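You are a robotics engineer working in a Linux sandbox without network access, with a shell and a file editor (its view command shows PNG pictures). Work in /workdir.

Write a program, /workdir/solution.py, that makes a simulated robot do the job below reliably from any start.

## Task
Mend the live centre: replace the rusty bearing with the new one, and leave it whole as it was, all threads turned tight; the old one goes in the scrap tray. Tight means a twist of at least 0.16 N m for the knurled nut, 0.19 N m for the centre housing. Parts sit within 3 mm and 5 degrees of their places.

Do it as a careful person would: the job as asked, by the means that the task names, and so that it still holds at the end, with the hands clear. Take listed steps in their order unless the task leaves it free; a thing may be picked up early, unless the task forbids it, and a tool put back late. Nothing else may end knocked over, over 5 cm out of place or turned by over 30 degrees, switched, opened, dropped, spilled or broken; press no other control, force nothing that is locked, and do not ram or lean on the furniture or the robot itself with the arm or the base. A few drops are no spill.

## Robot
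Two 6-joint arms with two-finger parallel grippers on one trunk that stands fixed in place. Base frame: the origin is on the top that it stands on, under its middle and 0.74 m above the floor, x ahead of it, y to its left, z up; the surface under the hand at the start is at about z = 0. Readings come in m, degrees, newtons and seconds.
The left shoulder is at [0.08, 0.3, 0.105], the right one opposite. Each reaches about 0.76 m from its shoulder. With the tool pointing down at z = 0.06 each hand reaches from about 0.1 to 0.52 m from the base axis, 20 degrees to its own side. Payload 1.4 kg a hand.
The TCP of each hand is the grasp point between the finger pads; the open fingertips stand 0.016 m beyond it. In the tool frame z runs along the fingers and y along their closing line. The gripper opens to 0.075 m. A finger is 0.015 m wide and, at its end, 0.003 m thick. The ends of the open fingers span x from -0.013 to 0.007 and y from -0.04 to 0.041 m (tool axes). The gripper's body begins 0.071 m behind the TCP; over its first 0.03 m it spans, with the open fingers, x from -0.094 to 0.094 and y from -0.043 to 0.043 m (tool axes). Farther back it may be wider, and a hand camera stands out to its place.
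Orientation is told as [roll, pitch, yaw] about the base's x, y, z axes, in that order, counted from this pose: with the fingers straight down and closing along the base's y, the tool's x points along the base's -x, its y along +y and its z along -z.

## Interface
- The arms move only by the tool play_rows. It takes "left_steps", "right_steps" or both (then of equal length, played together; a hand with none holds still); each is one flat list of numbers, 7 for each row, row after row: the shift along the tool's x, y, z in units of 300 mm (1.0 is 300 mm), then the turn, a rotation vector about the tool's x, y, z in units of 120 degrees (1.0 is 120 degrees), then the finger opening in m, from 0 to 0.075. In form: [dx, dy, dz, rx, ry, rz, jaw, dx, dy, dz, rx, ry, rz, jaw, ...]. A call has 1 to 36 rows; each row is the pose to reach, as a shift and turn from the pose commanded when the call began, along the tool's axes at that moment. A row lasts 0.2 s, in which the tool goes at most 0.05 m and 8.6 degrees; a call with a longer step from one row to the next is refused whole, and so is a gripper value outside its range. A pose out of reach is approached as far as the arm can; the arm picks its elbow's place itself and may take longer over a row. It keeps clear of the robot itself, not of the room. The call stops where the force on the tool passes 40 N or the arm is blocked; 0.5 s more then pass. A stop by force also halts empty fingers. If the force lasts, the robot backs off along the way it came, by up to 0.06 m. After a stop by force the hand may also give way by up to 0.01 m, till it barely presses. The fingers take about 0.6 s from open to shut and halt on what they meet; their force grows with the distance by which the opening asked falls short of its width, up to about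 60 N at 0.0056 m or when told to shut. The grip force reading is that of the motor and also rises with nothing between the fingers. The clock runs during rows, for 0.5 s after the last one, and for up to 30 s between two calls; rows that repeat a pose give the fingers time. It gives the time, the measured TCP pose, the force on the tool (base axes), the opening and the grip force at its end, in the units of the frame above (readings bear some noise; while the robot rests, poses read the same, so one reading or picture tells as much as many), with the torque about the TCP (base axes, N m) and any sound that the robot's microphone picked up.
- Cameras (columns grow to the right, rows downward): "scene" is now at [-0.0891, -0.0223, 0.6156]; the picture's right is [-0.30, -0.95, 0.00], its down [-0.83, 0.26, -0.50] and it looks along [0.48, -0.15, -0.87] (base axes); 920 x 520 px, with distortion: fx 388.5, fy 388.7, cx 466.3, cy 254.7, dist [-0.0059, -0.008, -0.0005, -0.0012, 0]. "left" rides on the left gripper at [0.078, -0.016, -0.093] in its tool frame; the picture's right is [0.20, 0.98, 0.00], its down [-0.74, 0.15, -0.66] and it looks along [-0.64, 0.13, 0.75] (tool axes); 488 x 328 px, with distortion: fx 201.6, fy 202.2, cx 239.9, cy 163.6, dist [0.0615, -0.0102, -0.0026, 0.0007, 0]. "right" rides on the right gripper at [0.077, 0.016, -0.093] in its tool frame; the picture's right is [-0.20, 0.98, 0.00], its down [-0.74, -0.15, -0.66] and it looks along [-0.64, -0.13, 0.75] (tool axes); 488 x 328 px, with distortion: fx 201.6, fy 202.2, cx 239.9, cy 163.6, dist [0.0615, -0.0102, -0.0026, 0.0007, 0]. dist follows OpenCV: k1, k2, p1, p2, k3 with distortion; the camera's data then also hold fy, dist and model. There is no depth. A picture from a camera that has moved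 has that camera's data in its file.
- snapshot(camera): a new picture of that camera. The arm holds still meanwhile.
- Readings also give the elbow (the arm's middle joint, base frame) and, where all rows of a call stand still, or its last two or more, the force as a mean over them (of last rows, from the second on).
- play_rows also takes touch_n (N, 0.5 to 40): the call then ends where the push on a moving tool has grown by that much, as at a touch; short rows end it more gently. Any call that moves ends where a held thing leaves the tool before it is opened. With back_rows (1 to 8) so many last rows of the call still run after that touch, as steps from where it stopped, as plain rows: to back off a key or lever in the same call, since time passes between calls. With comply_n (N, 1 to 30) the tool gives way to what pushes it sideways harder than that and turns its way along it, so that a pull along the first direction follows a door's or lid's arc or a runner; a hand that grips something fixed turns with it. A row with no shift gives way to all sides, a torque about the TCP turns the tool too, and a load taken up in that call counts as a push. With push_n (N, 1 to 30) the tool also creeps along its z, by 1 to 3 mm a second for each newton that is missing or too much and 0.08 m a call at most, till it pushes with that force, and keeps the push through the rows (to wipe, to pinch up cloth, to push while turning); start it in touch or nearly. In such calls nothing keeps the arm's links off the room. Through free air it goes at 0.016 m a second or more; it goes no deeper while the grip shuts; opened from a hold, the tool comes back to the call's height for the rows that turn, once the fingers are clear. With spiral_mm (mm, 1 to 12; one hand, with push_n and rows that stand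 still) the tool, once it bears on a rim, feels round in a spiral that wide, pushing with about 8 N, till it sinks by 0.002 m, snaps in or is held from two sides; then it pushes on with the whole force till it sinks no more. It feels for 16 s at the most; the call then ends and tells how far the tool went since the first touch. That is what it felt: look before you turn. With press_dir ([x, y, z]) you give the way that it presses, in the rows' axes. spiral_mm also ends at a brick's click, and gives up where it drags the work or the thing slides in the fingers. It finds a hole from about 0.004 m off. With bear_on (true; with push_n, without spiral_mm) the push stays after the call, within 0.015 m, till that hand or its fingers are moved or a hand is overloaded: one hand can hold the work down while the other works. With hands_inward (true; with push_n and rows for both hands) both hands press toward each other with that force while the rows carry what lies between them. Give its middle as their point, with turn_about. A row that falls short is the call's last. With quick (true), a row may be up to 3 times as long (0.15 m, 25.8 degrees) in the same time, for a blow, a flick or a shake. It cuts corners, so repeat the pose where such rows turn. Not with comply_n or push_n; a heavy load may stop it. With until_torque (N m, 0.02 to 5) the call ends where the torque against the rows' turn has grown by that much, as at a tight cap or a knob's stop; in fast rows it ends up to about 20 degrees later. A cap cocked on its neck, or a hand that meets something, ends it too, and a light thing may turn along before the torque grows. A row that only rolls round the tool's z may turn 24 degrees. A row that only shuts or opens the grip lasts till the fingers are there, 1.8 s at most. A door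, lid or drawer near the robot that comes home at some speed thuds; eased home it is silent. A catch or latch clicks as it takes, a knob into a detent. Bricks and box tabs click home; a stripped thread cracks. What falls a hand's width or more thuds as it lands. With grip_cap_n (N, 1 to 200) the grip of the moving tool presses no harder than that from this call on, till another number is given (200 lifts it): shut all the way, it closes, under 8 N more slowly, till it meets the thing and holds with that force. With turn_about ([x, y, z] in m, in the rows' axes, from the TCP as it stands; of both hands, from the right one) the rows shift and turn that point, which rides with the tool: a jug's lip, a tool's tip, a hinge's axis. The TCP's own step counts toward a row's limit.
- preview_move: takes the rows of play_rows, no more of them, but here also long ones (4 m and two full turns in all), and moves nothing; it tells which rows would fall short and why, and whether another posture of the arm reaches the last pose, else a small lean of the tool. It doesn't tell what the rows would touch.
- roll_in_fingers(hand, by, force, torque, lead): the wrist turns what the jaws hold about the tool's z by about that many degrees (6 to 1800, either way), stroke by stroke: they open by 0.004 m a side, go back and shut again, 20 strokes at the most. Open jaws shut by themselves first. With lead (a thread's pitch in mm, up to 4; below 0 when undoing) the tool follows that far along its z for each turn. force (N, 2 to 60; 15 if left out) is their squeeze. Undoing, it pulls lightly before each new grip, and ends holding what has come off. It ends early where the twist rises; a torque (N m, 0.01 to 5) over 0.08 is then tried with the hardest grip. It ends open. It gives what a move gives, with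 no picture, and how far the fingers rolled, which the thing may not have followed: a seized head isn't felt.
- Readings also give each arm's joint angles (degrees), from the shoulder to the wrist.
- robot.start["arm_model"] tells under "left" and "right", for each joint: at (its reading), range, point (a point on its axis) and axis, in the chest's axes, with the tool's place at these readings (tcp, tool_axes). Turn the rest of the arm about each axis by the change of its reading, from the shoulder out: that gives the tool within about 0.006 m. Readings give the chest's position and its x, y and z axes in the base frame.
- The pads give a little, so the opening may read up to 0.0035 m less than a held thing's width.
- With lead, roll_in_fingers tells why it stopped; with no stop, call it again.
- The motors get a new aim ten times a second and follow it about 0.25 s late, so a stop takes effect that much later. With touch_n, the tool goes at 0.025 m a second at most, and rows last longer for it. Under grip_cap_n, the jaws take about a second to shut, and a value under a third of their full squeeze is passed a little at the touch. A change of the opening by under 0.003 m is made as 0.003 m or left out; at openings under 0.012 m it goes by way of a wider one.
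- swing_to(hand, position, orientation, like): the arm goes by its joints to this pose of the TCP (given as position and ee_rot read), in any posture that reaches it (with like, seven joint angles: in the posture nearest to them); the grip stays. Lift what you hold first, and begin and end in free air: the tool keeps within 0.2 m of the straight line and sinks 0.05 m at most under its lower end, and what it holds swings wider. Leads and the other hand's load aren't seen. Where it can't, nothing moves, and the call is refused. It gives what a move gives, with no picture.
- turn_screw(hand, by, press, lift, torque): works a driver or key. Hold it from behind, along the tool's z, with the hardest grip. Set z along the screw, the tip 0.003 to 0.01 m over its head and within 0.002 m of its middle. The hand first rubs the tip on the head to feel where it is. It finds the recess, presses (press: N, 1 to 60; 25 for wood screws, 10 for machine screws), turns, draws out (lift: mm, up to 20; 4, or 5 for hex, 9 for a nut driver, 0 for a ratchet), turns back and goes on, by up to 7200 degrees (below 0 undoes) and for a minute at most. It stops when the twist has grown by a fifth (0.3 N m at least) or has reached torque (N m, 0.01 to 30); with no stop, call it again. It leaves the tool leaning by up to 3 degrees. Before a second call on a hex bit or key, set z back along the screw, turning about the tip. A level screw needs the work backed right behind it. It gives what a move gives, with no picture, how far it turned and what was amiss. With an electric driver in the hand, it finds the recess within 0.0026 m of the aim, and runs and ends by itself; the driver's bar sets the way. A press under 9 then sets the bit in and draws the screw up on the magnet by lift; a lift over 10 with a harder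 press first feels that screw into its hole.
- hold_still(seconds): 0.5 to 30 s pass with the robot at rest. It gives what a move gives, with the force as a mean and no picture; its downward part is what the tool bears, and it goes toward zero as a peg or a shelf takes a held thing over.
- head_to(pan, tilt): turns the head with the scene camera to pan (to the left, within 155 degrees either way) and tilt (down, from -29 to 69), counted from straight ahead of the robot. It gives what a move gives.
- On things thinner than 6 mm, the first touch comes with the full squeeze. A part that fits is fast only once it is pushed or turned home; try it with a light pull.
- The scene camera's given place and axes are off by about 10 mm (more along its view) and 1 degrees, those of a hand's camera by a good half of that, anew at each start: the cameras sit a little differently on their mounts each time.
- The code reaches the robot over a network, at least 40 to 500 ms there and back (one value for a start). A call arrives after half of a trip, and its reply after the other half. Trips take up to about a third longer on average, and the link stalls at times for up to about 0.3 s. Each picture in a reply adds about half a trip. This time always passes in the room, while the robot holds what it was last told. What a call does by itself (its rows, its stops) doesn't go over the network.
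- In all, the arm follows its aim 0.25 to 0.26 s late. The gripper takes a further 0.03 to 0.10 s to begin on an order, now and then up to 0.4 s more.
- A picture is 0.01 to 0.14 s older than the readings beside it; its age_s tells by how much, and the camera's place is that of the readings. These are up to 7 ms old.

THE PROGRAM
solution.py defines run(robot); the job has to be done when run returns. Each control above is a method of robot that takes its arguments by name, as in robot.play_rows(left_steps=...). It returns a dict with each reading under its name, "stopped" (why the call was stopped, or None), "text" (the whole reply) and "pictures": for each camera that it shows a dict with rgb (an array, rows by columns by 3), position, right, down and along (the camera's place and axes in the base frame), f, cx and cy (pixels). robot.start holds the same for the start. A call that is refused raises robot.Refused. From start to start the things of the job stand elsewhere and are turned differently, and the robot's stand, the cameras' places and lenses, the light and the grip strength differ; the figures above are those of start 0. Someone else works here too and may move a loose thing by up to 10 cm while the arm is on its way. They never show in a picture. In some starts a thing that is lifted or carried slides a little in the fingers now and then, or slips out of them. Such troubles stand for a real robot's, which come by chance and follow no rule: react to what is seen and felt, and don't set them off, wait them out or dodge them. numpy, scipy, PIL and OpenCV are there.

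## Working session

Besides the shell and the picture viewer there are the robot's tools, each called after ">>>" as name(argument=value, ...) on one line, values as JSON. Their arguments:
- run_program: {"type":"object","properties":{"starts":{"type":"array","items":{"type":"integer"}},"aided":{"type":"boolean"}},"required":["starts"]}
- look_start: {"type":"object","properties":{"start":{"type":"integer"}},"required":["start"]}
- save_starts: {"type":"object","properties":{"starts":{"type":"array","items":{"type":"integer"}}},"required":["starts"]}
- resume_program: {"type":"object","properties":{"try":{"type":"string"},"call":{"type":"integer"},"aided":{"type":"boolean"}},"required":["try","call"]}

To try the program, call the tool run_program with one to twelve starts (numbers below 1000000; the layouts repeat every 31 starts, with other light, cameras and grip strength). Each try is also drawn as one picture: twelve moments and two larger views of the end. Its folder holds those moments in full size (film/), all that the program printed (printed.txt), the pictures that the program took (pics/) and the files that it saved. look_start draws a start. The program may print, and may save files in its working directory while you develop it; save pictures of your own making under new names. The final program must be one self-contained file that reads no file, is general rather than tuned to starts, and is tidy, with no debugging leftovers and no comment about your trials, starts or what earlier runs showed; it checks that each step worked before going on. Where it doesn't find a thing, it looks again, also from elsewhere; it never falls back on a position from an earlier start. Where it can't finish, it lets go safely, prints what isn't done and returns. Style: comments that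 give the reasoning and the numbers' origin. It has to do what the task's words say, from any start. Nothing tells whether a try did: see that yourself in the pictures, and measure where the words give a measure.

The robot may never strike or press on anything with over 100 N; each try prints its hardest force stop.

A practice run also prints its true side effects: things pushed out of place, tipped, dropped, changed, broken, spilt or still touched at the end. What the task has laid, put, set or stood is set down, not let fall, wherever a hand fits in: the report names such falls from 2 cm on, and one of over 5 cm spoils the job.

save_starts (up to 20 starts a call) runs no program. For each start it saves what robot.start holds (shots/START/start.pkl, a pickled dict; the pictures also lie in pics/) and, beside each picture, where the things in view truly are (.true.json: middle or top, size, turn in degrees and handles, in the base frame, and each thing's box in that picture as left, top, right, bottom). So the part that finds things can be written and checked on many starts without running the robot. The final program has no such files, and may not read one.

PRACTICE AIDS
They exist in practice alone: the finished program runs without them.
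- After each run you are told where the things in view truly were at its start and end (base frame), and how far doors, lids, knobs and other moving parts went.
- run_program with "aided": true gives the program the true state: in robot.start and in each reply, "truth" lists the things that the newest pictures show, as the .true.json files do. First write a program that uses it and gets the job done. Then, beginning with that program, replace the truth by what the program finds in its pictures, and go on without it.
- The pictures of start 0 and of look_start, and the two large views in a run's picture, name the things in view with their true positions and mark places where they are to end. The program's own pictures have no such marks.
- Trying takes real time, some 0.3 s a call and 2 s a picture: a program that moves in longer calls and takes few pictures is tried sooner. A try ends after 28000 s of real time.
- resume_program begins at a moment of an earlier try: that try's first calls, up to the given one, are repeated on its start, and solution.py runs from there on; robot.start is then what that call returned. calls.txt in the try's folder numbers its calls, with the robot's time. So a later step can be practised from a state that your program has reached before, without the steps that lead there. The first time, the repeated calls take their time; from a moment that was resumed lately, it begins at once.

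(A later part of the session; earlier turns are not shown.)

```bash
cd /workdir; ls; ls dev dev/src; wc -l dev/src/*.py; diff -r dev/src /tmp/w/src_052 | head -150
```

```text
dev
pics
runs
shots
solution.py
start0
dev:
__pycache__
aims.py
arm3.py
build.py
dry.py
dry2.py
dset.py
e1.py
e10.py
e2.py
e3.py
e4.py
e5.py
e6.py
e7.py
e8.py
e9.py
ed.py
fing.py
fit_body.py
fit_body2.py
fit_err.py
fixcal.py
hook.py
inject.py
kin.py
kin2.py
lib0.py
lib1.py
lib2.py
logs.py
m1.py
mkset.py
mont.py
replay.py
src
vis0.py
vis1.py
viz.py
x1.py
x10.py
x11.py
x12.py
x13.py
x14.py
x15.py
x2.py
x3.py
x4.py
x5.py
x6.py
x7.py
x8.py
x9.py

dev/src:
a_geometry.py
b_arm.py
c_space.py
d_vision.py
e_things.py
f_bench.py
g_job.py
   164 dev/src/a_geometry.py
   239 dev/src/b_arm.py
   158 dev/src/c_space.py
   251 dev/src/d_vision.py
   245 dev/src/e_things.py
   444 dev/src/f_bench.py
   668 dev/src/g_job.py
  2169 total
diff -r dev/src/a_geometry.py /tmp/w/src_052/a_geometry.py
25,29c25
< class Misfit(Trouble):
<     """The fingers shut on something that has not the part's width."""
< 
< 
< class Missed(Misfit):
---
> class Missed(Trouble):
diff -r dev/src/b_arm.py /tmp/w/src_052/b_arm.py
231c231
<             raise (Missed if self.opening < part.width else Misfit)(f"the fingers shut to {self.opening * 1000:.0f} mm, which is not its width")
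---
>             raise (Missed if self.opening < part.width else Trouble)(f"the fingers shut to {self.opening * 1000:.0f} mm, which is not its width")
diff -r dev/src/d_vision.py /tmp/w/src_052/d_vision.py
167,170d166
<     @property
<     def total(self):                        # ranks matches, where the merit only passes or fails them
<         return self.outline + self.contrast + 2 * self.colour
< 
251c247
<     return max(matches, key=lambda m: m.total)
---
>     return max(matches, key=lambda m: m.outline + m.contrast + 2 * m.colour)
diff -r dev/src/f_bench.py /tmp/w/src_052/f_bench.py
102,104c102,103
<         # Parts are carried gently: the housing would swing in the fingers, and a ring that falls at speed rolls far.
<         heavy = arm.held is self.housing
<         poses = route(arm, pose, self.blocks(arm), 0.6 if arm.held else 1.0, keep_tilt=heavy)
---
>         heavy = arm.held is self.housing    # it would swing in the fingers if it were tipped or hurried
>         poses = route(arm, pose, self.blocks(arm), 0.6 if heavy else 1.0, heavy)
307,316d305
< 
<     def is_other(self, part, view):
<         """From afar the grey rings pass for one another.  From 0.2 m, one that was moved fits best as itself."""
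<         if part.sure or part is self.housing or norm(part.spot - view.frame[:3, 3]) > 0.2:
<             return False
<         fits = {ring: match(view, ring.shape(), standing(view), [*part.spot[:2], 0, 0], [0.003, 0.003, 0.001, 1], view.gap)
<                 for ring in self.parts if ring.spot is not None and ring is not self.housing}
<         best = max(fits, key=lambda ring: fits[ring].total)
<         say("  which", *(f"{ring.name} {fit.total:.2f}/{fit.merit:.2f}" for ring, fit in fits.items()))  #DEV
<         return best is not part and fits[best].merit > SURE_TUMBLED
diff -r dev/src/g_job.py /tmp/w/src_052/g_job.py
79,80c79,80
<                 if part.spot is not None and isinstance(trouble, Cramped if part is self.housing else (Cramped, Misfit)):
<                     part.lose()             # it may only have seemed to be there
---
>                 if isinstance(trouble, Cramped) and part.spot is not None:  # it may only have seemed to be there
>                     part.lose()
176c176
<         if not (found and self.may_be(part, part.spot)) or self.is_other(part, view):
---
>         if not (found and self.may_be(part, part.spot)):
```

```bash
cd /workdir; cat dev/src/c_space.py; cat /tmp/w/expo.py
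```

```text
from b_arm import *


# ---------------------------------------------------------------- keeping clear

# Balls [x, y, z, radius] in the tool frame that cover the half-open fingers with their long heels,
# the gripper's body, the camera on its rod and the wrist (from the cameras' pictures of the hand).
# This is the right hand; the left one is its mirror image.
HAND = np.array([[x, side * y, z, r] for x, y, z, r in [
    (-0.002, 0.026, 0.010, 0.006), (-0.010, 0.026, -0.010, 0.015), (-0.036, 0.032, -0.038, 0.020),
    (-0.008, 0.038, -0.052, 0.020), (-0.072, 0.035, -0.056, 0.021), (-0.068, 0.016, -0.088, 0.027),
    (-0.016, 0.018, -0.080, 0.026)] for side in (-1, 1)]
    + [[-0.044, 0, -0.125, 0.032], [-0.044, 0, -0.170, 0.036], [0.086, 0.016, -0.103, 0.018], [0.04, 0.008, -0.112, 0.012]])
BULKY = np.flatnonzero(HAND[:, 2] < -0.05)  # the balls that must also stay off the table
ALONG_LINKS = np.maximum(0, 1 - np.abs(np.arange(0.5, 2.1, 0.25)[:, None] - np.arange(4)))
AMPLE = 0.03                                # more room than this is not sought


def block(at, half=(0, 0), radius=0.0, top=0.0, yaw=0.0, lean=0.0, bottom=-1.0):
    """An obstacle: an upright box with rounded sides, whose front (-y) may lean back."""
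    return np.array([at[0], at[1], yaw, *half, radius, bottom, top, lean])


# The robot's fixed parts.  The mast leans back over its round base; a foot blocks up to its pedestal's top.
MAST = [block((0, 0), radius=0.05, top=0.051), block((-0.054, 0), (0, 0.088), 0.028, 0.8, 90, 21.5)]
FOOT, FOOT_TOP = (0.035, 0.100), 0.058
# The robot keeps wider of itself than the balls would.  To about 5 mm, preview_move keeps these corners
# of the shut fingers, the gripper and the camera out of the shapes in self_clearance.
CORNERS = np.array([[x, side * y, z] for side in (-1, 1) for x, y, z in [
    (15, 5, -5), (0, 16, -5), (-54, 15, -11), (9, 21, -35), (-29, 23, -35), (9, 31, -61), (-32, 35, -61), (-91, 38, -61)]]
    + [[-103, 32, -66], [-110, -18, -80], [0, 47, -75], [0, -47, -75], [110, 13, -134], [95, 38, -119], [88, 4, -110]]) / 1000


def distances(points, blocks):
    """From each point (last axis but one) to each block (last axis)."""
    x, y, yaw, half_x, half_y, radius, bottom, top, lean = np.array(blocks, np.float32).T
    points = points.astype(np.float32)
    dx, dy, z = points[..., :1] - x, points[..., 1:2] - y, points[..., 2:]
    u, v = np.abs(dx * cosd(yaw) + dy * sind(yaw)) - half_x, dy * cosd(yaw) - dx * sind(yaw)
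    v = np.maximum(v - half_y, z * sind(lean) - (v + half_y) * cosd(lean))
    beside = np.hypot(np.maximum(u, 0), np.maximum(v, 0)) - radius
    return np.hypot(np.maximum(beside, 0), np.maximum(np.maximum(z - top, bottom - z), 0))


def spread(arm, points, fingers, by):
    """This arm's own set of points of the right hand, with the first ones moved apart by so much."""
    points = points.copy()
    points[:fingers, 1] += np.sign(points[:fingers, 1]) * by / 2
    points[:, 1] *= -np.sign(arm.base[1])
    return points


def self_clearance(arm, q):
    """The hand's room to the mast, the feet, the shoulders and its own upper arm."""
    corners, bones = apply(arm.chain.forward(q), spread(arm, CORNERS, 16, arm.span)), arm.chain.skeleton(q)
    off, upper = corners - bones[..., :1, :], bones[..., 1:2, :] - bones[..., :1, :]
    along = np.clip((off * upper).sum(-1, keepdims=True) / arm.chain.links[0] ** 2, 0, 1)
    from_foot = stack(corners[..., 0], np.abs(corners[..., 1]), corners[..., 2]) - np.r_[np.abs(arm.base), 0]
    beyond = np.abs(from_foot) - [*FOOT, 0.076]
    return np.minimum.reduce([norm(beyond.clip(min=0)) + beyond.max(-1).clip(max=0) - 0.001, norm(from_foot - 0.099 * UP) - 0.064,
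                              norm(off - along * upper) - 0.045, distances(corners, MAST).min(-1)]).min(-1) - arm.berth


def body(arm, q):
    """The centres and radii of the balls that cover the arm and what it holds."""
    balls = spread(arm, HAND, 10, arm.span - arm.SPAN)
    if arm.held:
        balls = np.vstack([balls, np.c_[apply(arm.grasp, arm.held.balls[:, :3]), arm.held.balls[:, 3]]])
    bones = arm.chain.skeleton(q)
    # The motor of joint 5 stands out from the wrist, square to the last link.
    motor = bones[..., 3, :] + 0.85 * np.cross(bones[..., 3, :] - bones[..., 2, :], about(2, q[..., 0])[..., 1])
    centres = np.concatenate([apply(arm.chain.forward(q), balls[:, :3]), ALONG_LINKS @ bones, motor[..., None, :]], -2)
    return centres, np.r_[balls[:, 3], [0.04] * (len(ALONG_LINKS) + 1)]


def clearance(arm, poses, blocks, give=90):
    """The least room round the arm at each pose; -1 if out of reach or leaning by `give` to reach."""
    readings = arm.joints(poses)
    tool = arm.placed(readings, arm.error)
    q = arm.chain.joints(tool)
    centres, radii = body(arm, q)
    room = (distances(centres, blocks).min(-1) - radii).min(-1)
    over_table = (centres[..., 2] - radii)[..., BULKY].min(-1)
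    able = ((readings > arm.chain.limits[0] + 1.8) & (readings < arm.chain.limits[1] - 1.8)).all(-1)
    able &= readings[..., 2] > arm.chain.crook + 15     # a straight elbow cannot place the hand
    able &= (tool * tool_frame(poses))[..., :3, 2].sum(-1) > cosd(give)
    # The robot refuses by its readings, but bumps where it truly is.
    return np.where(able, np.minimum.reduce([room, over_table, self_clearance(arm, readings), self_clearance(arm, q)]), -1)


def placing(point, in_tool, yaw, tilt):
    """The poses that put a point of the tool frame at a point of the world."""
    R = tool_frame(stack(0, 0, 0, yaw, tilt))[..., :3, :3]
    return stack(*np.moveaxis(point - (R @ in_tool[..., None])[..., 0], -1, 0), yaw, tilt)


def stances(arm, points, in_tool, blocks, tilts=(0,), yaws=np.arange(-110, 111, 5), give=3, face=None):
    """For each set of points (last axes: n by 3), the best [yaw, tilt] to visit them, and its room.

    Given the normal of a `face` at the first point, the camera should have a good view of it from the last.
    """
    yaw, tilt = lattice(yaws, tilts).T
    absolute = arm.bearing_to(points[..., :1, :]) + yaw
    poses = placing(points[..., None, :, :], in_tool, absolute[..., None], tilt[:, None])
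    room = clearance(arm, poses, blocks, give).min(-1)
    # With room enough, an upright hand in line with the arm is the most exact.
    score = np.minimum(room, AMPLE) + 2 * np.minimum(room, 0.01) - 4e-5 * np.abs(yaw - arm.whim) - 4e-4 * np.abs(tilt - tilts[0])
    if face is not None:
        rays = apply(tool_frame(poses[:, -1]), HAND[-2:-1, :3])[:, 0] - points[0]
        score += distances(points[0] + rays * np.linspace(0.25, 0.9, 6)[:, None, None], blocks).min((0, -1)).clip(max=0.018)
        score += 0.04 * np.abs(rays @ face / norm(rays)).clip(max=0.65)
    for bad in arm.barred:
        score -= 0.02 * ((norm(poses[..., :3] - bad[:3]) < 0.04) & (norm(wrap(poses[..., 3:] - bad[3:]) * [1, 2.5]) < 22)).any(-1)
    best = np.argmax(score, -1)[..., None]
    return stack(*(np.take_along_axis(np.broadcast_to(v, room.shape), best, -1)[..., 0] for v in (absolute, tilt, room)))


def route(arm, goal, blocks, pace=1.0, keep_tilt=False):
    """Rows of poses from here to the goal by way of two corners, found by random search."""
    ahead = arm.chain.limits[:, 0].mean()

    def polar(pose):
        bearing = wrap(arm.bearing_to(pose) - ahead) + ahead
        return np.array([bearing, norm(pose[:2] - arm.base), pose[2], wrap(pose[3] - bearing), pose[4]])

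    def paths(corners, n):
        knots = np.concatenate([np.broadcast_to(ends[:1], (len(corners), 1, 5)), corners,
                                np.broadcast_to(ends[1:], (len(corners), 1, 5))], 1)
        weights = np.maximum(0, 1 - np.abs(np.linspace(0, 3, 3 * n + 1)[:, None] - np.arange(4)))
        bearing, r, z, yaw, tilt = np.moveaxis(weights @ knots, -1, 0)
        poses = stack(arm.base[0] + r * cosd(bearing), arm.base[1] + r * sind(bearing), z, yaw + bearing, tilt)
        room = clearance(arm, poses, blocks, 4 if keep_tilt else 90)
        steps = np.diff(poses, axis=1)
        # A row goes 0.055 m or 16 degrees in the open, less where it is tight.
        slow = np.clip(AMPLE / np.maximum(room[:, 1:], 1e-4), 1, 2.5)
        return poses, room, np.maximum(norm(steps[..., :3]) / 0.055, norm(steps[..., 3:]) / 16) * slow

    ends = np.array([polar(arm.pose), polar(goal)])
    best = np.linspace(*ends, 4)[1:3]
    scatter = np.array([12, 0.05, 0.04, 30, 0 if keep_tilt else 8])
    tries = np.array([best] + [np.c_[ends[:, :2], np.maximum(ends[:, 2], z), ends[:, 3:]] for z in np.arange(0.06, 0.36, 0.03)])
    for fineness, scale in lattice((10, 20, 30), (1, 1.5, 0.6, 0.3, 2, 1, 0.5, 0.25)):     # a coarse check may step over the shaft
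        poses, room, rows = paths(tries, int(fineness))
        floor = np.minimum(poses[:, 0, 2], poses[:, -1, 2])[:, None].clip(max=0.05)
        lack = np.maximum(1 - room / AMPLE, 0).clip(max=3) + 50 * np.maximum(floor - poses[..., 2], 0)
        k = np.argmin(rows.sum(1) + (3 * lack[:, 1:] ** 2 * (rows + 0.1)).sum(1))
        best, least = tries[k], min(room[k, 0], room[k, -1], AMPLE)
        poses, room, rows = (v[0] for v in paths(best[None], 30))
        if room.min() > least - 0.003 and (k == 0 or scale < 1) or room.min() > least / 2 and scale < 0.5:
            break
        tries = best + RANDOM.normal(size=(120, 2, 5)) * scatter * scale
        tries[0] = best
    if room.min() < min(room[0], room[-1], 0.002) - 0.002 or room[-1] < -0.5:
        raise Trouble("there is no clear way for the arm")
    clock = np.r_[0, np.cumsum(rows + 1e-6)] / pace
    n = int(clock[-1]) + 2
    speed = np.minimum(np.minimum(np.arange(n) + 1, n - np.arange(n) - 0.3), 2)     # eased at both ends
    return stack(*(np.interp(np.cumsum(speed) / speed.sum() * clock[-1], clock, column) for column in poses.T))
import sys; sys.path.insert(0,'/workdir/dev')
from dry import *
import dry,collections
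E=collections.defaultdict(lambda:np.zeros(3)); f0=dry.follow
def follow(arm,q,**o):
    job=J[0]
    if arm.held and arm.held is not job.housing:
        P=(arm.placed(np.array(q),arm.error)@arm.grasp)[:,:3,3]; off=norm(P[:,:2]-job.fixture[:2])>0.008
        key=S['step'].split(':'); key=('nut' if 'nut' in key[0] else 'new' if 'new' in key[0] else 'ring')+' '+key[1]
        E[key]+=[0.2*(off&(P[:,2]>0.09)).sum(),0.2*(off*np.maximum(P[:,2]-0.06,0)/0.08).sum(),0.2*off.sum()]
    return f0(arm,q,**o)
Arm.steer=follow
ks=[int(a) for a in sys.argv[1:]]
for k in ks:
    S.update(rows=0,calls=0,looks=0,warn=[],step='',swing={},hous=9,spots=[]); job=J[0]=Dry(Robot(k)); g_job.print=lambda *a:None
    try: job.mend(); res='ok'
    except Exception as e: res=f"FAIL {S['step']} {e}"
    print(k,res,len(S['warn']),[w for w in S['warn'] if 'travel' in w][:3])
for key,v in E.items(): print(f'{key:12s} high s {v[0]/len(ks):.2f}  weighted {v[1]/len(ks):.2f}  all {v[2]/len(ks):.2f}')
print('sum',(sum(E.values())/len(ks)).round(2))
```

```bash
cd /workdir; cat dev/src/f_bench.py
```

```text
from e_things import *


# ---------------------------------------------------------------- the bench: where things are

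TIPS_POINT = np.array([-0.001, 0, TIP])     # between the fingertips, in the tool frame
TCP = np.zeros(3)
# The hand's three poses at the housing: on it, lifting it, and drawn back along the fingers to look at it.
LIFT, DRAWN_BACK = np.outer([0, 0.06, 0], UP), np.outer([0, 0, 0.085], UP)
TILTS = (0, -10, 10, -20, 20, -30, 30, -34, 40, 46)     # beyond these the gripper's body meets the table
# The merit that a match needs: as a rule; where any lie is allowed, which makes chance fits likelier;
# and to rule out that a fallen part leans on something.
SURE, SURE_TUMBLED, SURE_FLAT = 0.5, 0.62, 0.8
# N.  This bears ten times a ring's weight; one that slips out of a hard grip shoots away like a pip.
CARRY_GRIP = 11


class Bench:
    """Knows what stands where, looks for things, and takes the arms past them."""

    def __init__(self, robot):
        self.robot = robot
        self.arms = [Arm(robot, side) for side in ("left", "right")]
        self.parts = parts()
        self.housing, self.nut, *self.rings, self.rusty, self.new = self.parts
        self.fixture = self.tray = self.leaflet = None      # [x, y, z, yaw]
        self.arm = self.helper = self.free = self.wall = None
        self.stowed = set()

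    # -- obstacles and ways

    def other(self, arm):
        return self.arms[arm is self.arms[0]]

    @property
    def sheet(self):
        return block(self.leaflet, LEAFLET, 0, LEAFLET_TOP, self.leaflet[3], LEAFLET_LEAN)

    @property
    def clamp(self):
        return block(self.fixture, CLAMP, 0, CLAMP_TOP, self.fixture[3])

    @property
    def feet(self):
        return [block(arm.base, FOOT, 0, FOOT_TOP) for arm in self.arms]

    def blocks(self, arm, without=()):
        other = self.other(arm)
        found = [*MAST, *self.feet,
                 block(other.base - [0.06, 0], (0.06, 0), 0.065 + arm.berth, 0.7),                 # the folded arm
                 block(other.base + [0.1, 0], (0.12, 0), 0.09, 0.7, bottom=0.35), self.clamp, self.sheet, self.wall]
        if "plate" not in without:
            found.append(block(self.fixture, PLATE, 0, PLATE_TOP, self.fixture[3]))
        if self.tray is not None and "tray" not in without:
            found += [block(self.tray[:3] + (TRAY[k % 2] - 0.003) * out, (0, TRAY[1 - k % 2] - 0.003), 0.003, TRAY_TOP, self.tray[3] + 90 * k)
                      for k, out in enumerate(circle(1, 0, 4, self.tray[3]))]      # its four walls
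        if "shaft" not in without:
            found += [block(self.fixture, radius=0.022, top=0.052), block(self.fixture, radius=BORE, top=SHAFT_TOP)]
        for part in self.parts:
            at = self.place_of(part)
            if at is not None and part not in without and not (part.mounted and "shaft" in without):
                found += part.blocks(at)
        return found

    def place_of(self, part):
        if any(arm.held is part for arm in self.arms):
            return None
        return self.on_axis(part.seat + part.turned * PITCH) if part.mounted else part.spot

    def on_axis(self, z):
        return np.r_[self.fixture[:2], z]

    def seeming_axis(self, part, z):
        """Where a held part seems to be when it is on the axis; a ring goes by the last three that were gauged."""
        gauged = [part] if part is self.housing else [*self.rings, self.new]
        # The joints' play leaves a ring about 1 mm nearer to the arm's base than it seems; the housing's
        # weight bends the hand by 1.5 degrees more than the motors read, which makes that 2 mm at its rim.
        lag = (0.002 if part is self.housing else 0.0009) * about(2, self.arm.bearing_to(self.fixture))[:, 0]
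        return self.on_axis(z) + lag + np.median([p.shift for p in gauged if p.shift is not None][:3] or [TCP], 0)

    def least_tilt(self):
        """Over the shaft joint 4 may run out; a ring that is to stay level there is held with this tilt."""
        arm = self.arm
        upright = np.r_[self.on_axis(SHAFT_TOP + 0.027), arm.bearing_to(self.fixture), 0]
        return max(pose_of(arm.placed(arm.joints(upright), arm.error))[4], 0)

    def stance(self, arm, points, in_tool, without=(), **options):
        yaw, tilt, room = stances(arm, np.array(points), in_tool, self.blocks(arm, without), **options)
        say(f"  stance yaw_rel {wrap(yaw-arm.bearing_to(np.array(points[0]))):.0f} tilt {tilt:.0f} room {room*1000:.0f}")  #DEV
        if room < -0.003 - arm.berth:       # the balls stand out so far beyond the true hand
            raise Cramped("the hand has no room there")
        return yaw, tilt

    def go(self, arm, pose, **options):
        """Takes one arm to a pose, once the other is out of its way."""
        self.stow(self.other(arm))
        self.stowed.discard(arm)
        arm.at_shaft = False
        self.travel(arm, pose, **options)

    def travel(self, arm, pose, **options):
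        # Parts are carried gently: the housing would swing in the fingers, and a ring that falls at speed rolls far.
        heavy = arm.held is self.housing
        poses = route(arm, pose, self.blocks(arm), 0.6 if arm.held else 1.0, keep_tilt=heavy)
        if arm.held and not heavy:
            options["grip_cap_n"] = CARRY_GRIP
        for leg in np.split(poses, [-5] if heavy and len(poses) > 8 else []):   # a halt to feel if it has slid
            done = arm.follow(leg, **options)
            self.check_hold(arm)
            if not done and norm(arm.pose[:3] - leg[-1, :3]) > 0.015:
                raise Trouble("the arm was stopped on its way")

    def check_hold(self, arm):
        if arm.held and not arm.has(arm.held, slid=True):
            raise Trouble(f"the {arm.held.name} slipped out")
        if arm.held is self.housing and abs(arm.opening - arm.pinch) > 0.0009:  # 1 cm along its taper
            raise Trouble("it slid in the fingers")

    def stow(self, *arms):
        """Folds arms up and back, over their own feet and out of the head camera's view."""
        for arm in (a for a in arms if a not in self.stowed):
            # Never turned outward: there it would hide the table, or meet a wall.
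            inward = -np.sign(arm.base[1])
            bearing = inward * np.clip(inward * arm.bearing_to(arm.pose), 0, 15)
            self.travel(arm, np.r_[arm.base + 0.22 * about(2, bearing)[:2, 0], 0.41, bearing, 65], jaw=min(arm.jaw, 0.04), rest=1)
            self.stowed.add(arm)

    # -- pictures

    def snap(self, camera):
        return View(self.robot.snapshot(camera=camera)["pictures"][camera])

    def head_view(self, view):
        """The robot's own feet show how the head camera truly sits."""
        view.learn_table(np.vstack([circle(r, 0, 25, -110, 110) for r in (0.07, 0.085, 0.1)]))     # round the mast
        for arm in self.arms:
            for centre, radius in zip(*body(arm, arm.q)):
                view.hide(apply(inverse(view.frame), centre + 0.7 * radius * lattice(*[[-1, 1]] * 3)))
        told = view.frame
        feet = match(view, Shape(feet_outline), lambda x: inverse(told @ nudge(x)), np.zeros(6),
                     [0.008, 0.008, 0.014, 0.014, 0.014, 0.014], gap=4, tries=2500)
        say("  feet", feet)  #DEV
        if feet.merit > SURE:
            view.frame = told @ nudge(feet.values)
        keep_view(view, "head")  #DEV
        return view

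    def head_look(self, pan=0):
        self.robot.head_to(pan=pan, tilt=62)
        return self.head_view(self.snap("scene"))

    def survey(self):
        """A head picture of the whole table."""
        self.stow(*self.arms)
        return self.head_look()

    def look(self, arm):
        view = self.snap(arm.side)
        # The joints may have crept since the last reply; the picture tells where they stood.
        arm.take_in(arm.chain.joints(view.frame @ inverse(arm.told_camera)))
        view.frame, to_camera = arm.tool @ arm.camera, inverse(arm.camera)
        for side in (-1, 1):
            for hull in FINGER_HULLS:
                view.hide(apply(to_camera, finger_points(arm.opening, side, hull)))
        spots = self.free[self.in_sight(view, self.free, [block(a.base, FOOT, 0, 0.14) for a in self.arms])]
        view.learn_table(spots[norm(spots - view.frame[:3, 3]).argsort()], arm.table)
        arm.table = view.table
        keep_view(view, arm.side)  #DEV
        return view

    def in_sight(self, view, places, others):
        """Which places of the table are not behind the mast, the leaflet, the clamp or these other blocks."""
        rays = np.linspace(places + 0.008 * UP, view.frame[:3, 3], 20)[:-4]
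        return distances(rays, [*MAST, self.sheet, self.clamp, *others]).min((0, 2)) > 0

    def hide_held(self, arm, view):
        if arm.held:
            corners = np.vstack([circle(arm.held.radius + 0.001, z, 12) for z in (-0.001, arm.held.height + 0.001)])
            view.hide(apply(inverse(arm.camera) @ arm.grasp, corners))

    def find_camera(self, arm, view):
        """The fingers' outline shows how the hand camera truly sits on the gripper."""
        edges = fingers_outline(arm.opening)
        fingers = match(view, Shape(lambda eye: edges), lambda x: inverse(arm.told_camera @ nudge(x)), np.zeros(6),
                        [0.004, 0.004, 0.008, 0.008, 0.008, 0.008], gap=4, tries=3000)
        say("  fingers", arm.side, fingers)  #DEV
        if fingers.outline >= arm.camera_share:
            arm.camera, arm.camera_share = arm.told_camera @ nudge(fingers.values), fingers.outline

    def sight_fixture(self, arm):
        """Looks, and corrects the arm's joint offsets by where the fixture shows."""
        view = self.look(arm)
        clear = view.open.copy()
        self.hide_held(arm, view)
        fixture = frame(self.fixture[:3], about(2, self.fixture[3]))
        for widen in (1, 5):
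            doubt = arm.doubt + np.diag((widen * arm.DRIFT) ** 2)
            seen = match(view, FIXTURE, lambda e: inverse(arm.placed(arm.q, e) @ arm.camera) @ fixture, arm.steady, doubt,
                         gap=4, tries=500 if arm.calibrated and widen == 1 else 3000)
            if seen.merit > SURE and seen.outline > 0.7:
                before = arm.pose  #DEV
                arm.learn(seen.values, doubt, seen.doubt)
                say("  fixture", str(seen)[:26], arm.error * ([1] * 6 + [1e3] * 3 + [1, 1]), "shift", (arm.pose - before) * [1e3, 1e3, 1e3, 1, 1])  #DEV
                view.frame, view.open = arm.tool @ arm.camera, clear
                return view
            say("  fixture NOT SEEN", seen)  #DEV
        raise Trouble("the fixture does not show in the hand camera")

    def fit_held(self, arm, view, guess, doubt, tries=1200):
        """The held part's frame in the tool's, and the share of its outline that bears this out."""
        seen = match(view, arm.held.shape(ANY), lambda x: inverse(arm.camera) @ guess @ nudge(x), np.zeros(6), doubt, tries=tries)
        say("  held", arm.held.name, seen, tint_of(view, arm.held.shape(ANY), inverse(arm.camera) @ guess @ nudge(seen.values)))  #DEV
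        return guess @ nudge(seen.values), seen.outline     # its colour says little in the hand's shadow

    def sight_taken(self, arm, height_doubt):
        """The camera looks down at 40 degrees, so it cannot tell ahead from up.  While the ring still
        lies on the table its height is known, and a picture tells where it sits across the pads."""
        grasp, share = self.fit_held(arm, self.look(arm), arm.taken, [0.0025, 0.0005, height_doubt, 0.005, 0.005, 0.001])
        if share > 0.6:
            arm.grasp = arm.taken = grasp
        say("  taken", arm.grasp[:3, 3] * 1000)  #DEV

    def sight_held(self, arm, view):
        """Measures how far the held part has slid down; the housing may also have swung between the pads."""
        heavy = arm.held is self.housing
        grasp, share = self.fit_held(arm, view, arm.taken, [0.003, 0.0005, 0.002, 0.005, 0.07, 0.001] if heavy else
                                     [0.0004, 0.0003, 0.003, 0.005, 0.01, 0.001])
        if heavy and (share < 0.8 or abs(arm.opening - arm.pinch) > 0.0009):
            wider = self.fit_held(arm, view, arm.grasp, [0.012, 0.001, 0.02, 0.01, 0.15, 0.001], 6000)
            if wider[1] > max(share + 0.1, 0.65):
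                grasp, share = wider
                arm.taken = grasp
        if share > 0.65:
            arm.grasp = grasp
        arm.pinch = arm.opening
        say("  grasp", arm.grasp[:3, 3] * 1000, "level at", round(level_tilt(arm), 1))  #DEV
        check_held(arm)  #DEV

    def gauge(self, arm):
        """Half a pixel at the plate is millimetres at the shaft's top.  A held ring that is round the
        shaft is known to be on its axis, so it shows how far the camera is out up there."""
        arm.line(arm.pose)
        self.sight_fixture(arm)
        arm.held.shift = arm.held_at - self.on_axis(arm.held_at[2])
        say("  gauged", arm.held.name, arm.held.shift * 1000)  #DEV
        check_held(arm)  #DEV

    def sight_mounted(self, part, view):
        """How far from its expected place a part on the shaft shows; None if it does not show there."""
        at, shape = self.place_of(part), part.shape(ANY, on_shaft=True)
        seen = match(view, shape, standing(view), [*at, 0], [0.0015, 0.0015, 0.002, 1], tries=1000)
        say("  mounted", part.name, seen, "off", (seen.values[:3] - at) * 1000, tint_of(view, shape, standing(view)(seen.values)))  #DEV
        return seen.values[:3] - at if seen.merit > SURE and norm(seen.values[:2] - at[:2]) < 0.004 else None

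    # -- finding things

    def map_table(self):
        for arm in self.arms:
            view = View(self.robot.start["pictures"][arm.side])
            arm.told_camera, arm.table = inverse(arm.chain.forward(arm.q)) @ view.frame, np.median(view.tints, (0, 1))
            self.find_camera(arm, view)
        # The hands start close to the leaflet, so it is found before they move.
        if not (self.spy_work(self.head_view(View(self.robot.start["pictures"]["scene"])))
                or any(self.spy_work(self.head_look(pan)) for pan in (0, 25, -25, 50, -50))):
            raise Trouble("the live centre or its leaflet is not to be seen")
        # The plate lies square to the wall, which is somewhere behind the leaflet and both hands.
        out = about(2, self.fixture[3])[:, 0]
        out = out * np.sign(out @ (self.leaflet[:3] - self.fixture[:3]))
        corners = apply(frame(self.leaflet[:3], about(2, self.leaflet[3])), stack([-LEAFLET[0], LEAFLET[0]], LEAFLET[1] + LEAFLET_HEEL, 0))
        depth = max((corners @ out).max(), *((body(arm, arm.q)[0] @ out).max() + 0.06 for arm in self.arms))
        self.wall = block(out * (depth + 0.5), (0.5, 2), 0, 2, self.fixture[3])
        self.arm, self.helper = sorted(self.arms, key=lambda arm: norm(arm.base - self.fixture[:2]))
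        view = self.survey()
        self.spy_work(view)
        # Parts are put only where 45 mm round about is bare table.
        spots = lattice(np.arange(-0.15, 0.5, 0.015), np.arange(-0.75, 0.75, 0.015), [0])
        around = np.vstack([circle(r, 0, 12) for r in (0.01, 0.028, 0.045)])
        self.free = spots[view.sample(view.layers[..., 3], view.project(spots[:, None] + around)).min(1) > 0.55]
        self.spy_tray(view)
        self.spy(self.new, view)

    def spy_work(self, view):
        """Finds the fixture and the leaflet, anywhere in front of the robot."""
        places = lattice(np.arange(-0.15, 0.55, 0.008), np.arange(-0.7, 0.7, 0.008), [0], np.arange(0, 180, 15))
        fixture = sweep(view, FIXTURE, places, [0.004, 0.004, 0.001, 5], gap=2.5)
        places = lattice(np.arange(0.15, 0.65, 0.012), np.arange(-0.5, 0.5, 0.025), [0], np.arange(-170, 11, 4))
        leaflet = sweep(view, LEAFLET_FRONT, places, [0.012, 0.02, 0.001, 3], gap=3.5)
        say("  fixture", fixture, "\n  leaflet", leaflet)  #DEV
        if min(fixture.merit, leaflet.merit) > SURE:
            self.fixture, self.leaflet = fixture.values * [1, 1, 0, 1], leaflet.values * [1, 1, 0, 1]
        return min(fixture.merit, leaflet.merit) > SURE

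    def spy_tray(self, view):
        places = lattice(np.arange(-0.1, 0.65, 0.012), np.arange(-0.75, 0.75, 0.012), [0], np.arange(0, 180, 15))
        seen = sweep(view, SCRAP_TRAY, places, [0.008, 0.008, 0.004, 7], gap=4)
        say("  tray", seen)  #DEV
        if seen.colour > 0.55 and seen.outline > 0.4:
            self.tray = seen.values
            return True
        return False

    def may_be(self, part, places):
        """Which of these places are neither another part's nor a false alarm."""
        alarms = [spot for spot in part.not_at if (norm(np.subtract(part.not_at, spot)) < 0.02).sum() > 1]      # once may be chance
        taken = alarms + [other.spot for other in self.parts if other is not part and other.spot is not None]
        return (norm(places[..., None, :2] - np.reshape(taken, (-1, 3))[:, :2]) > 0.016).all(-1)

    def is_other(self, part, view):
        """From afar the grey rings pass for one another.  From 0.2 m, one that was moved fits best as itself."""
        if part.sure or part is self.housing or norm(part.spot - view.frame[:3, 3]) > 0.2:
            return False
        fits = {ring: match(view, ring.shape(), standing(view), [*part.spot[:2], 0, 0], [0.003, 0.003, 0.001, 1], view.gap)
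                for ring in self.parts if ring.spot is not None and ring is not self.housing}
        best = max(fits, key=lambda ring: fits[ring].total)
        say("  which", *(f"{ring.name} {fit.total:.2f}/{fit.merit:.2f}" for ring, fit in fits.items()))  #DEV
        return best is not part and fits[best].merit > SURE_TUMBLED

    def spy(self, part, view):
        """Searches all that a picture shows of the table."""
        places = lattice(np.arange(-0.2, 0.6, 0.0035), np.arange(-0.8, 0.8, 0.0035), [0])
        places = places[view.shows(view.project(places + min(part.waist, part.radius) * UP))]
        places = places[distances(places, [*MAST, *self.feet, self.sheet, self.wall]).min(-1) > 0]
        places = places[self.may_be(part, places)]
        if not len(places):
            return False
        seen = sweep(view, part.shape(), places @ np.eye(3, 4), [0.003, 0.003, 0.001, 1], view.gap)
        say("  spy", part.name, seen, tint_of(view, part.shape(), standing(view)(seen.values)))  #DEV
        return self.judge(part, view, seen, places, SURE_TUMBLED)

    def judge(self, part, view, upright, places, least):
        """Goes by the match of the upright part, unless another lie at one of these places is better."""
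        least = max(least, upright.merit + 0.1 * (part.axis is None))       # with more freedom it fits a little better anyway
        if upright.merit < (SURE if part.sure else SURE_FLAT) and self.spy_tumbled(part, view, places, least):
            return True
        if upright.merit > SURE:
            part.spot, part.axis = upright.values[:3], None
        return upright.merit > SURE

    def spy_tumbled(self, part, view, places, least):
        """Looks for a part in any lie, at those places that are on the table and near enough to make it out."""
        eye = view.frame[:3, 3]
        places = places[(norm(places - eye) < 2 * eye[2] + 0.1) & (KDTree(np.r_[self.free, [self.fixture[:3]]]).query(places)[0] < 0.09)]
        others = [b for other in self.parts if other is not part and self.place_of(other) is not None for b in other.blocks(self.place_of(other))]
        places = places[self.in_sight(view, places, [self.wall, *others, *(block(arm.base, FOOT, 0, 0.01) for arm in self.arms)])]
        if len(places) < 10:
            return False
        seen = rummage(view, part, places)
        axis = part.lying(seen.values)[:3, 2]
        say("  rummage", part.name, seen, "lean", round(np.degrees(np.arccos(abs(axis[2])))))  #DEV
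        if seen.merit > least:
            part.spot, part.sure = np.r_[seen.values[:2], max(seen.values[2], 0)], False
            part.axis = None if abs(axis[2]) > cosd(15) and part.spot[2] < 0.003 else axis     # the fit is good to so much
        return seen.merit > least

    def watch(self):
        """Someone may move the housing, the one loose thing that is tall enough to be in the arm's way."""
        part = self.housing
        if part.spot is not None and part.axis is None:
            view = self.head_look(round(0.4 * atand(part.spot[1], part.spot[0] + 0.09)))   # the feet stay in view
            if view.shows(view.project(part.spot + circle(part.radius, np.mean(part.BAND), 8))).all():
                seen = match(view, part.shape(), standing(view), [*part.spot[:2], 0, 0], [0.007, 0.007, 0.002, 1], gap=2)
                say("  watch", seen)  #DEV
                if seen.merit < SURE:
                    self.spy(part, view)

    def is_bare(self, arm, view, spot):
        """Whether the table is empty for 35 mm round a spot, as far as it shows past the held part."""
        self.hide_held(arm, view)
        pixels = view.project(spot + np.vstack([circle(r, 0, int(r * 1500)) for r in np.arange(0.005, 0.036, 0.005)]))
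        table = view.sample(view.layers[..., 3], pixels)[view.shows(pixels)]
        say("  bare", len(table), [int((table < t).sum()) for t in (0.02, 0.05, 0.1, 0.2, 0.3, 0.5)])  #DEV
        return (table < 0.05).sum() < 6     # even half a ring covers more of the 207 points

    def search(self, spy, name, near, height=0.16):
        """Looks with the hand from here, with the head, and with the hand from all over the table."""
        print(f"Looking for the {name}.")
        for arm in self.arms:
            if arm not in self.stowed and spy(self.look(arm)):
                return
        if spy(self.survey()) or any(spy(self.head_look(np.copysign(35, near[1]) * side)) for side in (1, -1)):
            return
        posts = lattice(np.arange(-0.08, 0.4, 0.14), np.arange(-0.63, 0.7, 0.14), [height])
        posts = posts[norm(posts[:, None, :2] - self.free[:, :2]).min(1) < 0.07]
        posts = np.c_[posts, stances(self.arm, posts[:, None], TCP, self.blocks(self.arm), give=40)]
        posts = posts[posts[:, 5] > 0.015]
        viewed = posts[:, :2] + (height - 0.03) * about(2, posts[:, 3])[:, :2, 0]     # the camera looks ahead of the fingers
        for post in posts[norm(viewed - near[:2]).argsort()][:10]:
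            with suppress(Trouble):
                self.go(self.arm, post[:5], rest=1)
                if spy(self.look(self.arm)):
                    return
        raise Trouble(f"the {name} is not to be found")

    # -- choosing places

    def free_spots(self, arms, apart):
        """Bare spots within reach, and how far each is from where the arms work with ease."""
        spots = self.free
        for arm in arms:
            spots = spots[np.abs(norm(spots[:, :2] - arm.base) - 0.28) < 0.13]
            spots = spots[distances(spots + 0.001 * UP, self.blocks(arm)).min(1) > apart]
        return spots, sum(np.maximum(np.abs(norm(spots[:, :2] - arm.base) - 0.29) - 0.08, 0)
                          + 0.003 * np.maximum(np.abs(arm.bearing_to(spots)) - 80, 0) for arm in arms)

    def ring_spots(self, arms, count=1):
        """The handiest free spots: near the fixture, with room to put a ring and take it again."""
        spots, strain = self.free_spots(arms, 0.045)
        cost = norm(spots - self.fixture[:3]) + 3 * strain
        spots, cost = spots[cost.argsort()][:200], np.sort(cost)[:200]
        room = AMPLE
        for arm in arms:
            yaw, _, spare = stances(arm, spots[:, None] + np.outer([0.002, 0.04], UP), TIPS_POINT, self.blocks(arm), yaws=np.arange(-60, 61, 30)).T
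            room, cost = np.minimum(room, spare), cost + 0.0007 * np.abs(yaw - arm.bearing_to(spots))
        cost += 8 * (AMPLE - room)
        chosen = []
        for k in cost.argsort():
            if len(chosen) < count and room[k] > 0.005 and all(norm(spots[k] - c) > 0.06 for c in chosen):
                chosen.append(spots[k])
        if not chosen:
            raise Trouble("there is no free place on the table")
        return chosen

    def housing_spot(self, arm, tilt):
        """The housing topples at a touch, so it goes where the arm will keep farthest from it."""
        held, arm.held = arm.held, None
        ends = self.ring_spots([arm], 7) + [p[:3] for p in (self.tray, self.new.spot) if p is not None]
        ways = np.linspace(self.on_axis(0.16), np.array(ends) + 0.02 * UP, 6)
        poses = stack(*np.moveaxis(ways, -1, 0), arm.bearing_to(ways), 0).reshape(-1, 5)
        swing = stack(*self.on_axis(0.13), arm.bearing_to(self.fixture) + np.linspace(-120, 120, 12), 0)
        centres, radii = body(arm, arm.chain.joints(tool_frame(np.r_[poses, swing])))
        arm.held = held
        spots, strain = self.free_spots([arm], 0.07)
        spare = np.array([(distances(centres, self.housing.blocks(spot)).min(-1) - radii).min(-1) for spot in spots]).clip(max=0.07)
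        room = stances(arm, spots[:, None] + LIFT, arm.grasp[:3, 3] + DRAWN_BACK, self.blocks(arm), (tilt,), np.arange(-40, 41, 20))[:, 2]
        score = 3 * room.clip(max=0.02) + spare.min(1) + 2 * spare.mean(1) - 0.04 * norm(spots - self.fixture[:3]) - 0.3 * strain
        if not len(spots) or room[score.argmax()] < 0:
            raise Trouble("there is no free place for the housing")
        say("  housing spot", spots[score.argmax()], room[score.argmax()], spare[score.argmax()].min())  #DEV
        return spots[score.argmax()]


def level_tilt(arm):
    """The tilt of the tool at which the held part is level."""
    return float(atand(-arm.grasp[0, 2], -arm.grasp[2, 2]))
```

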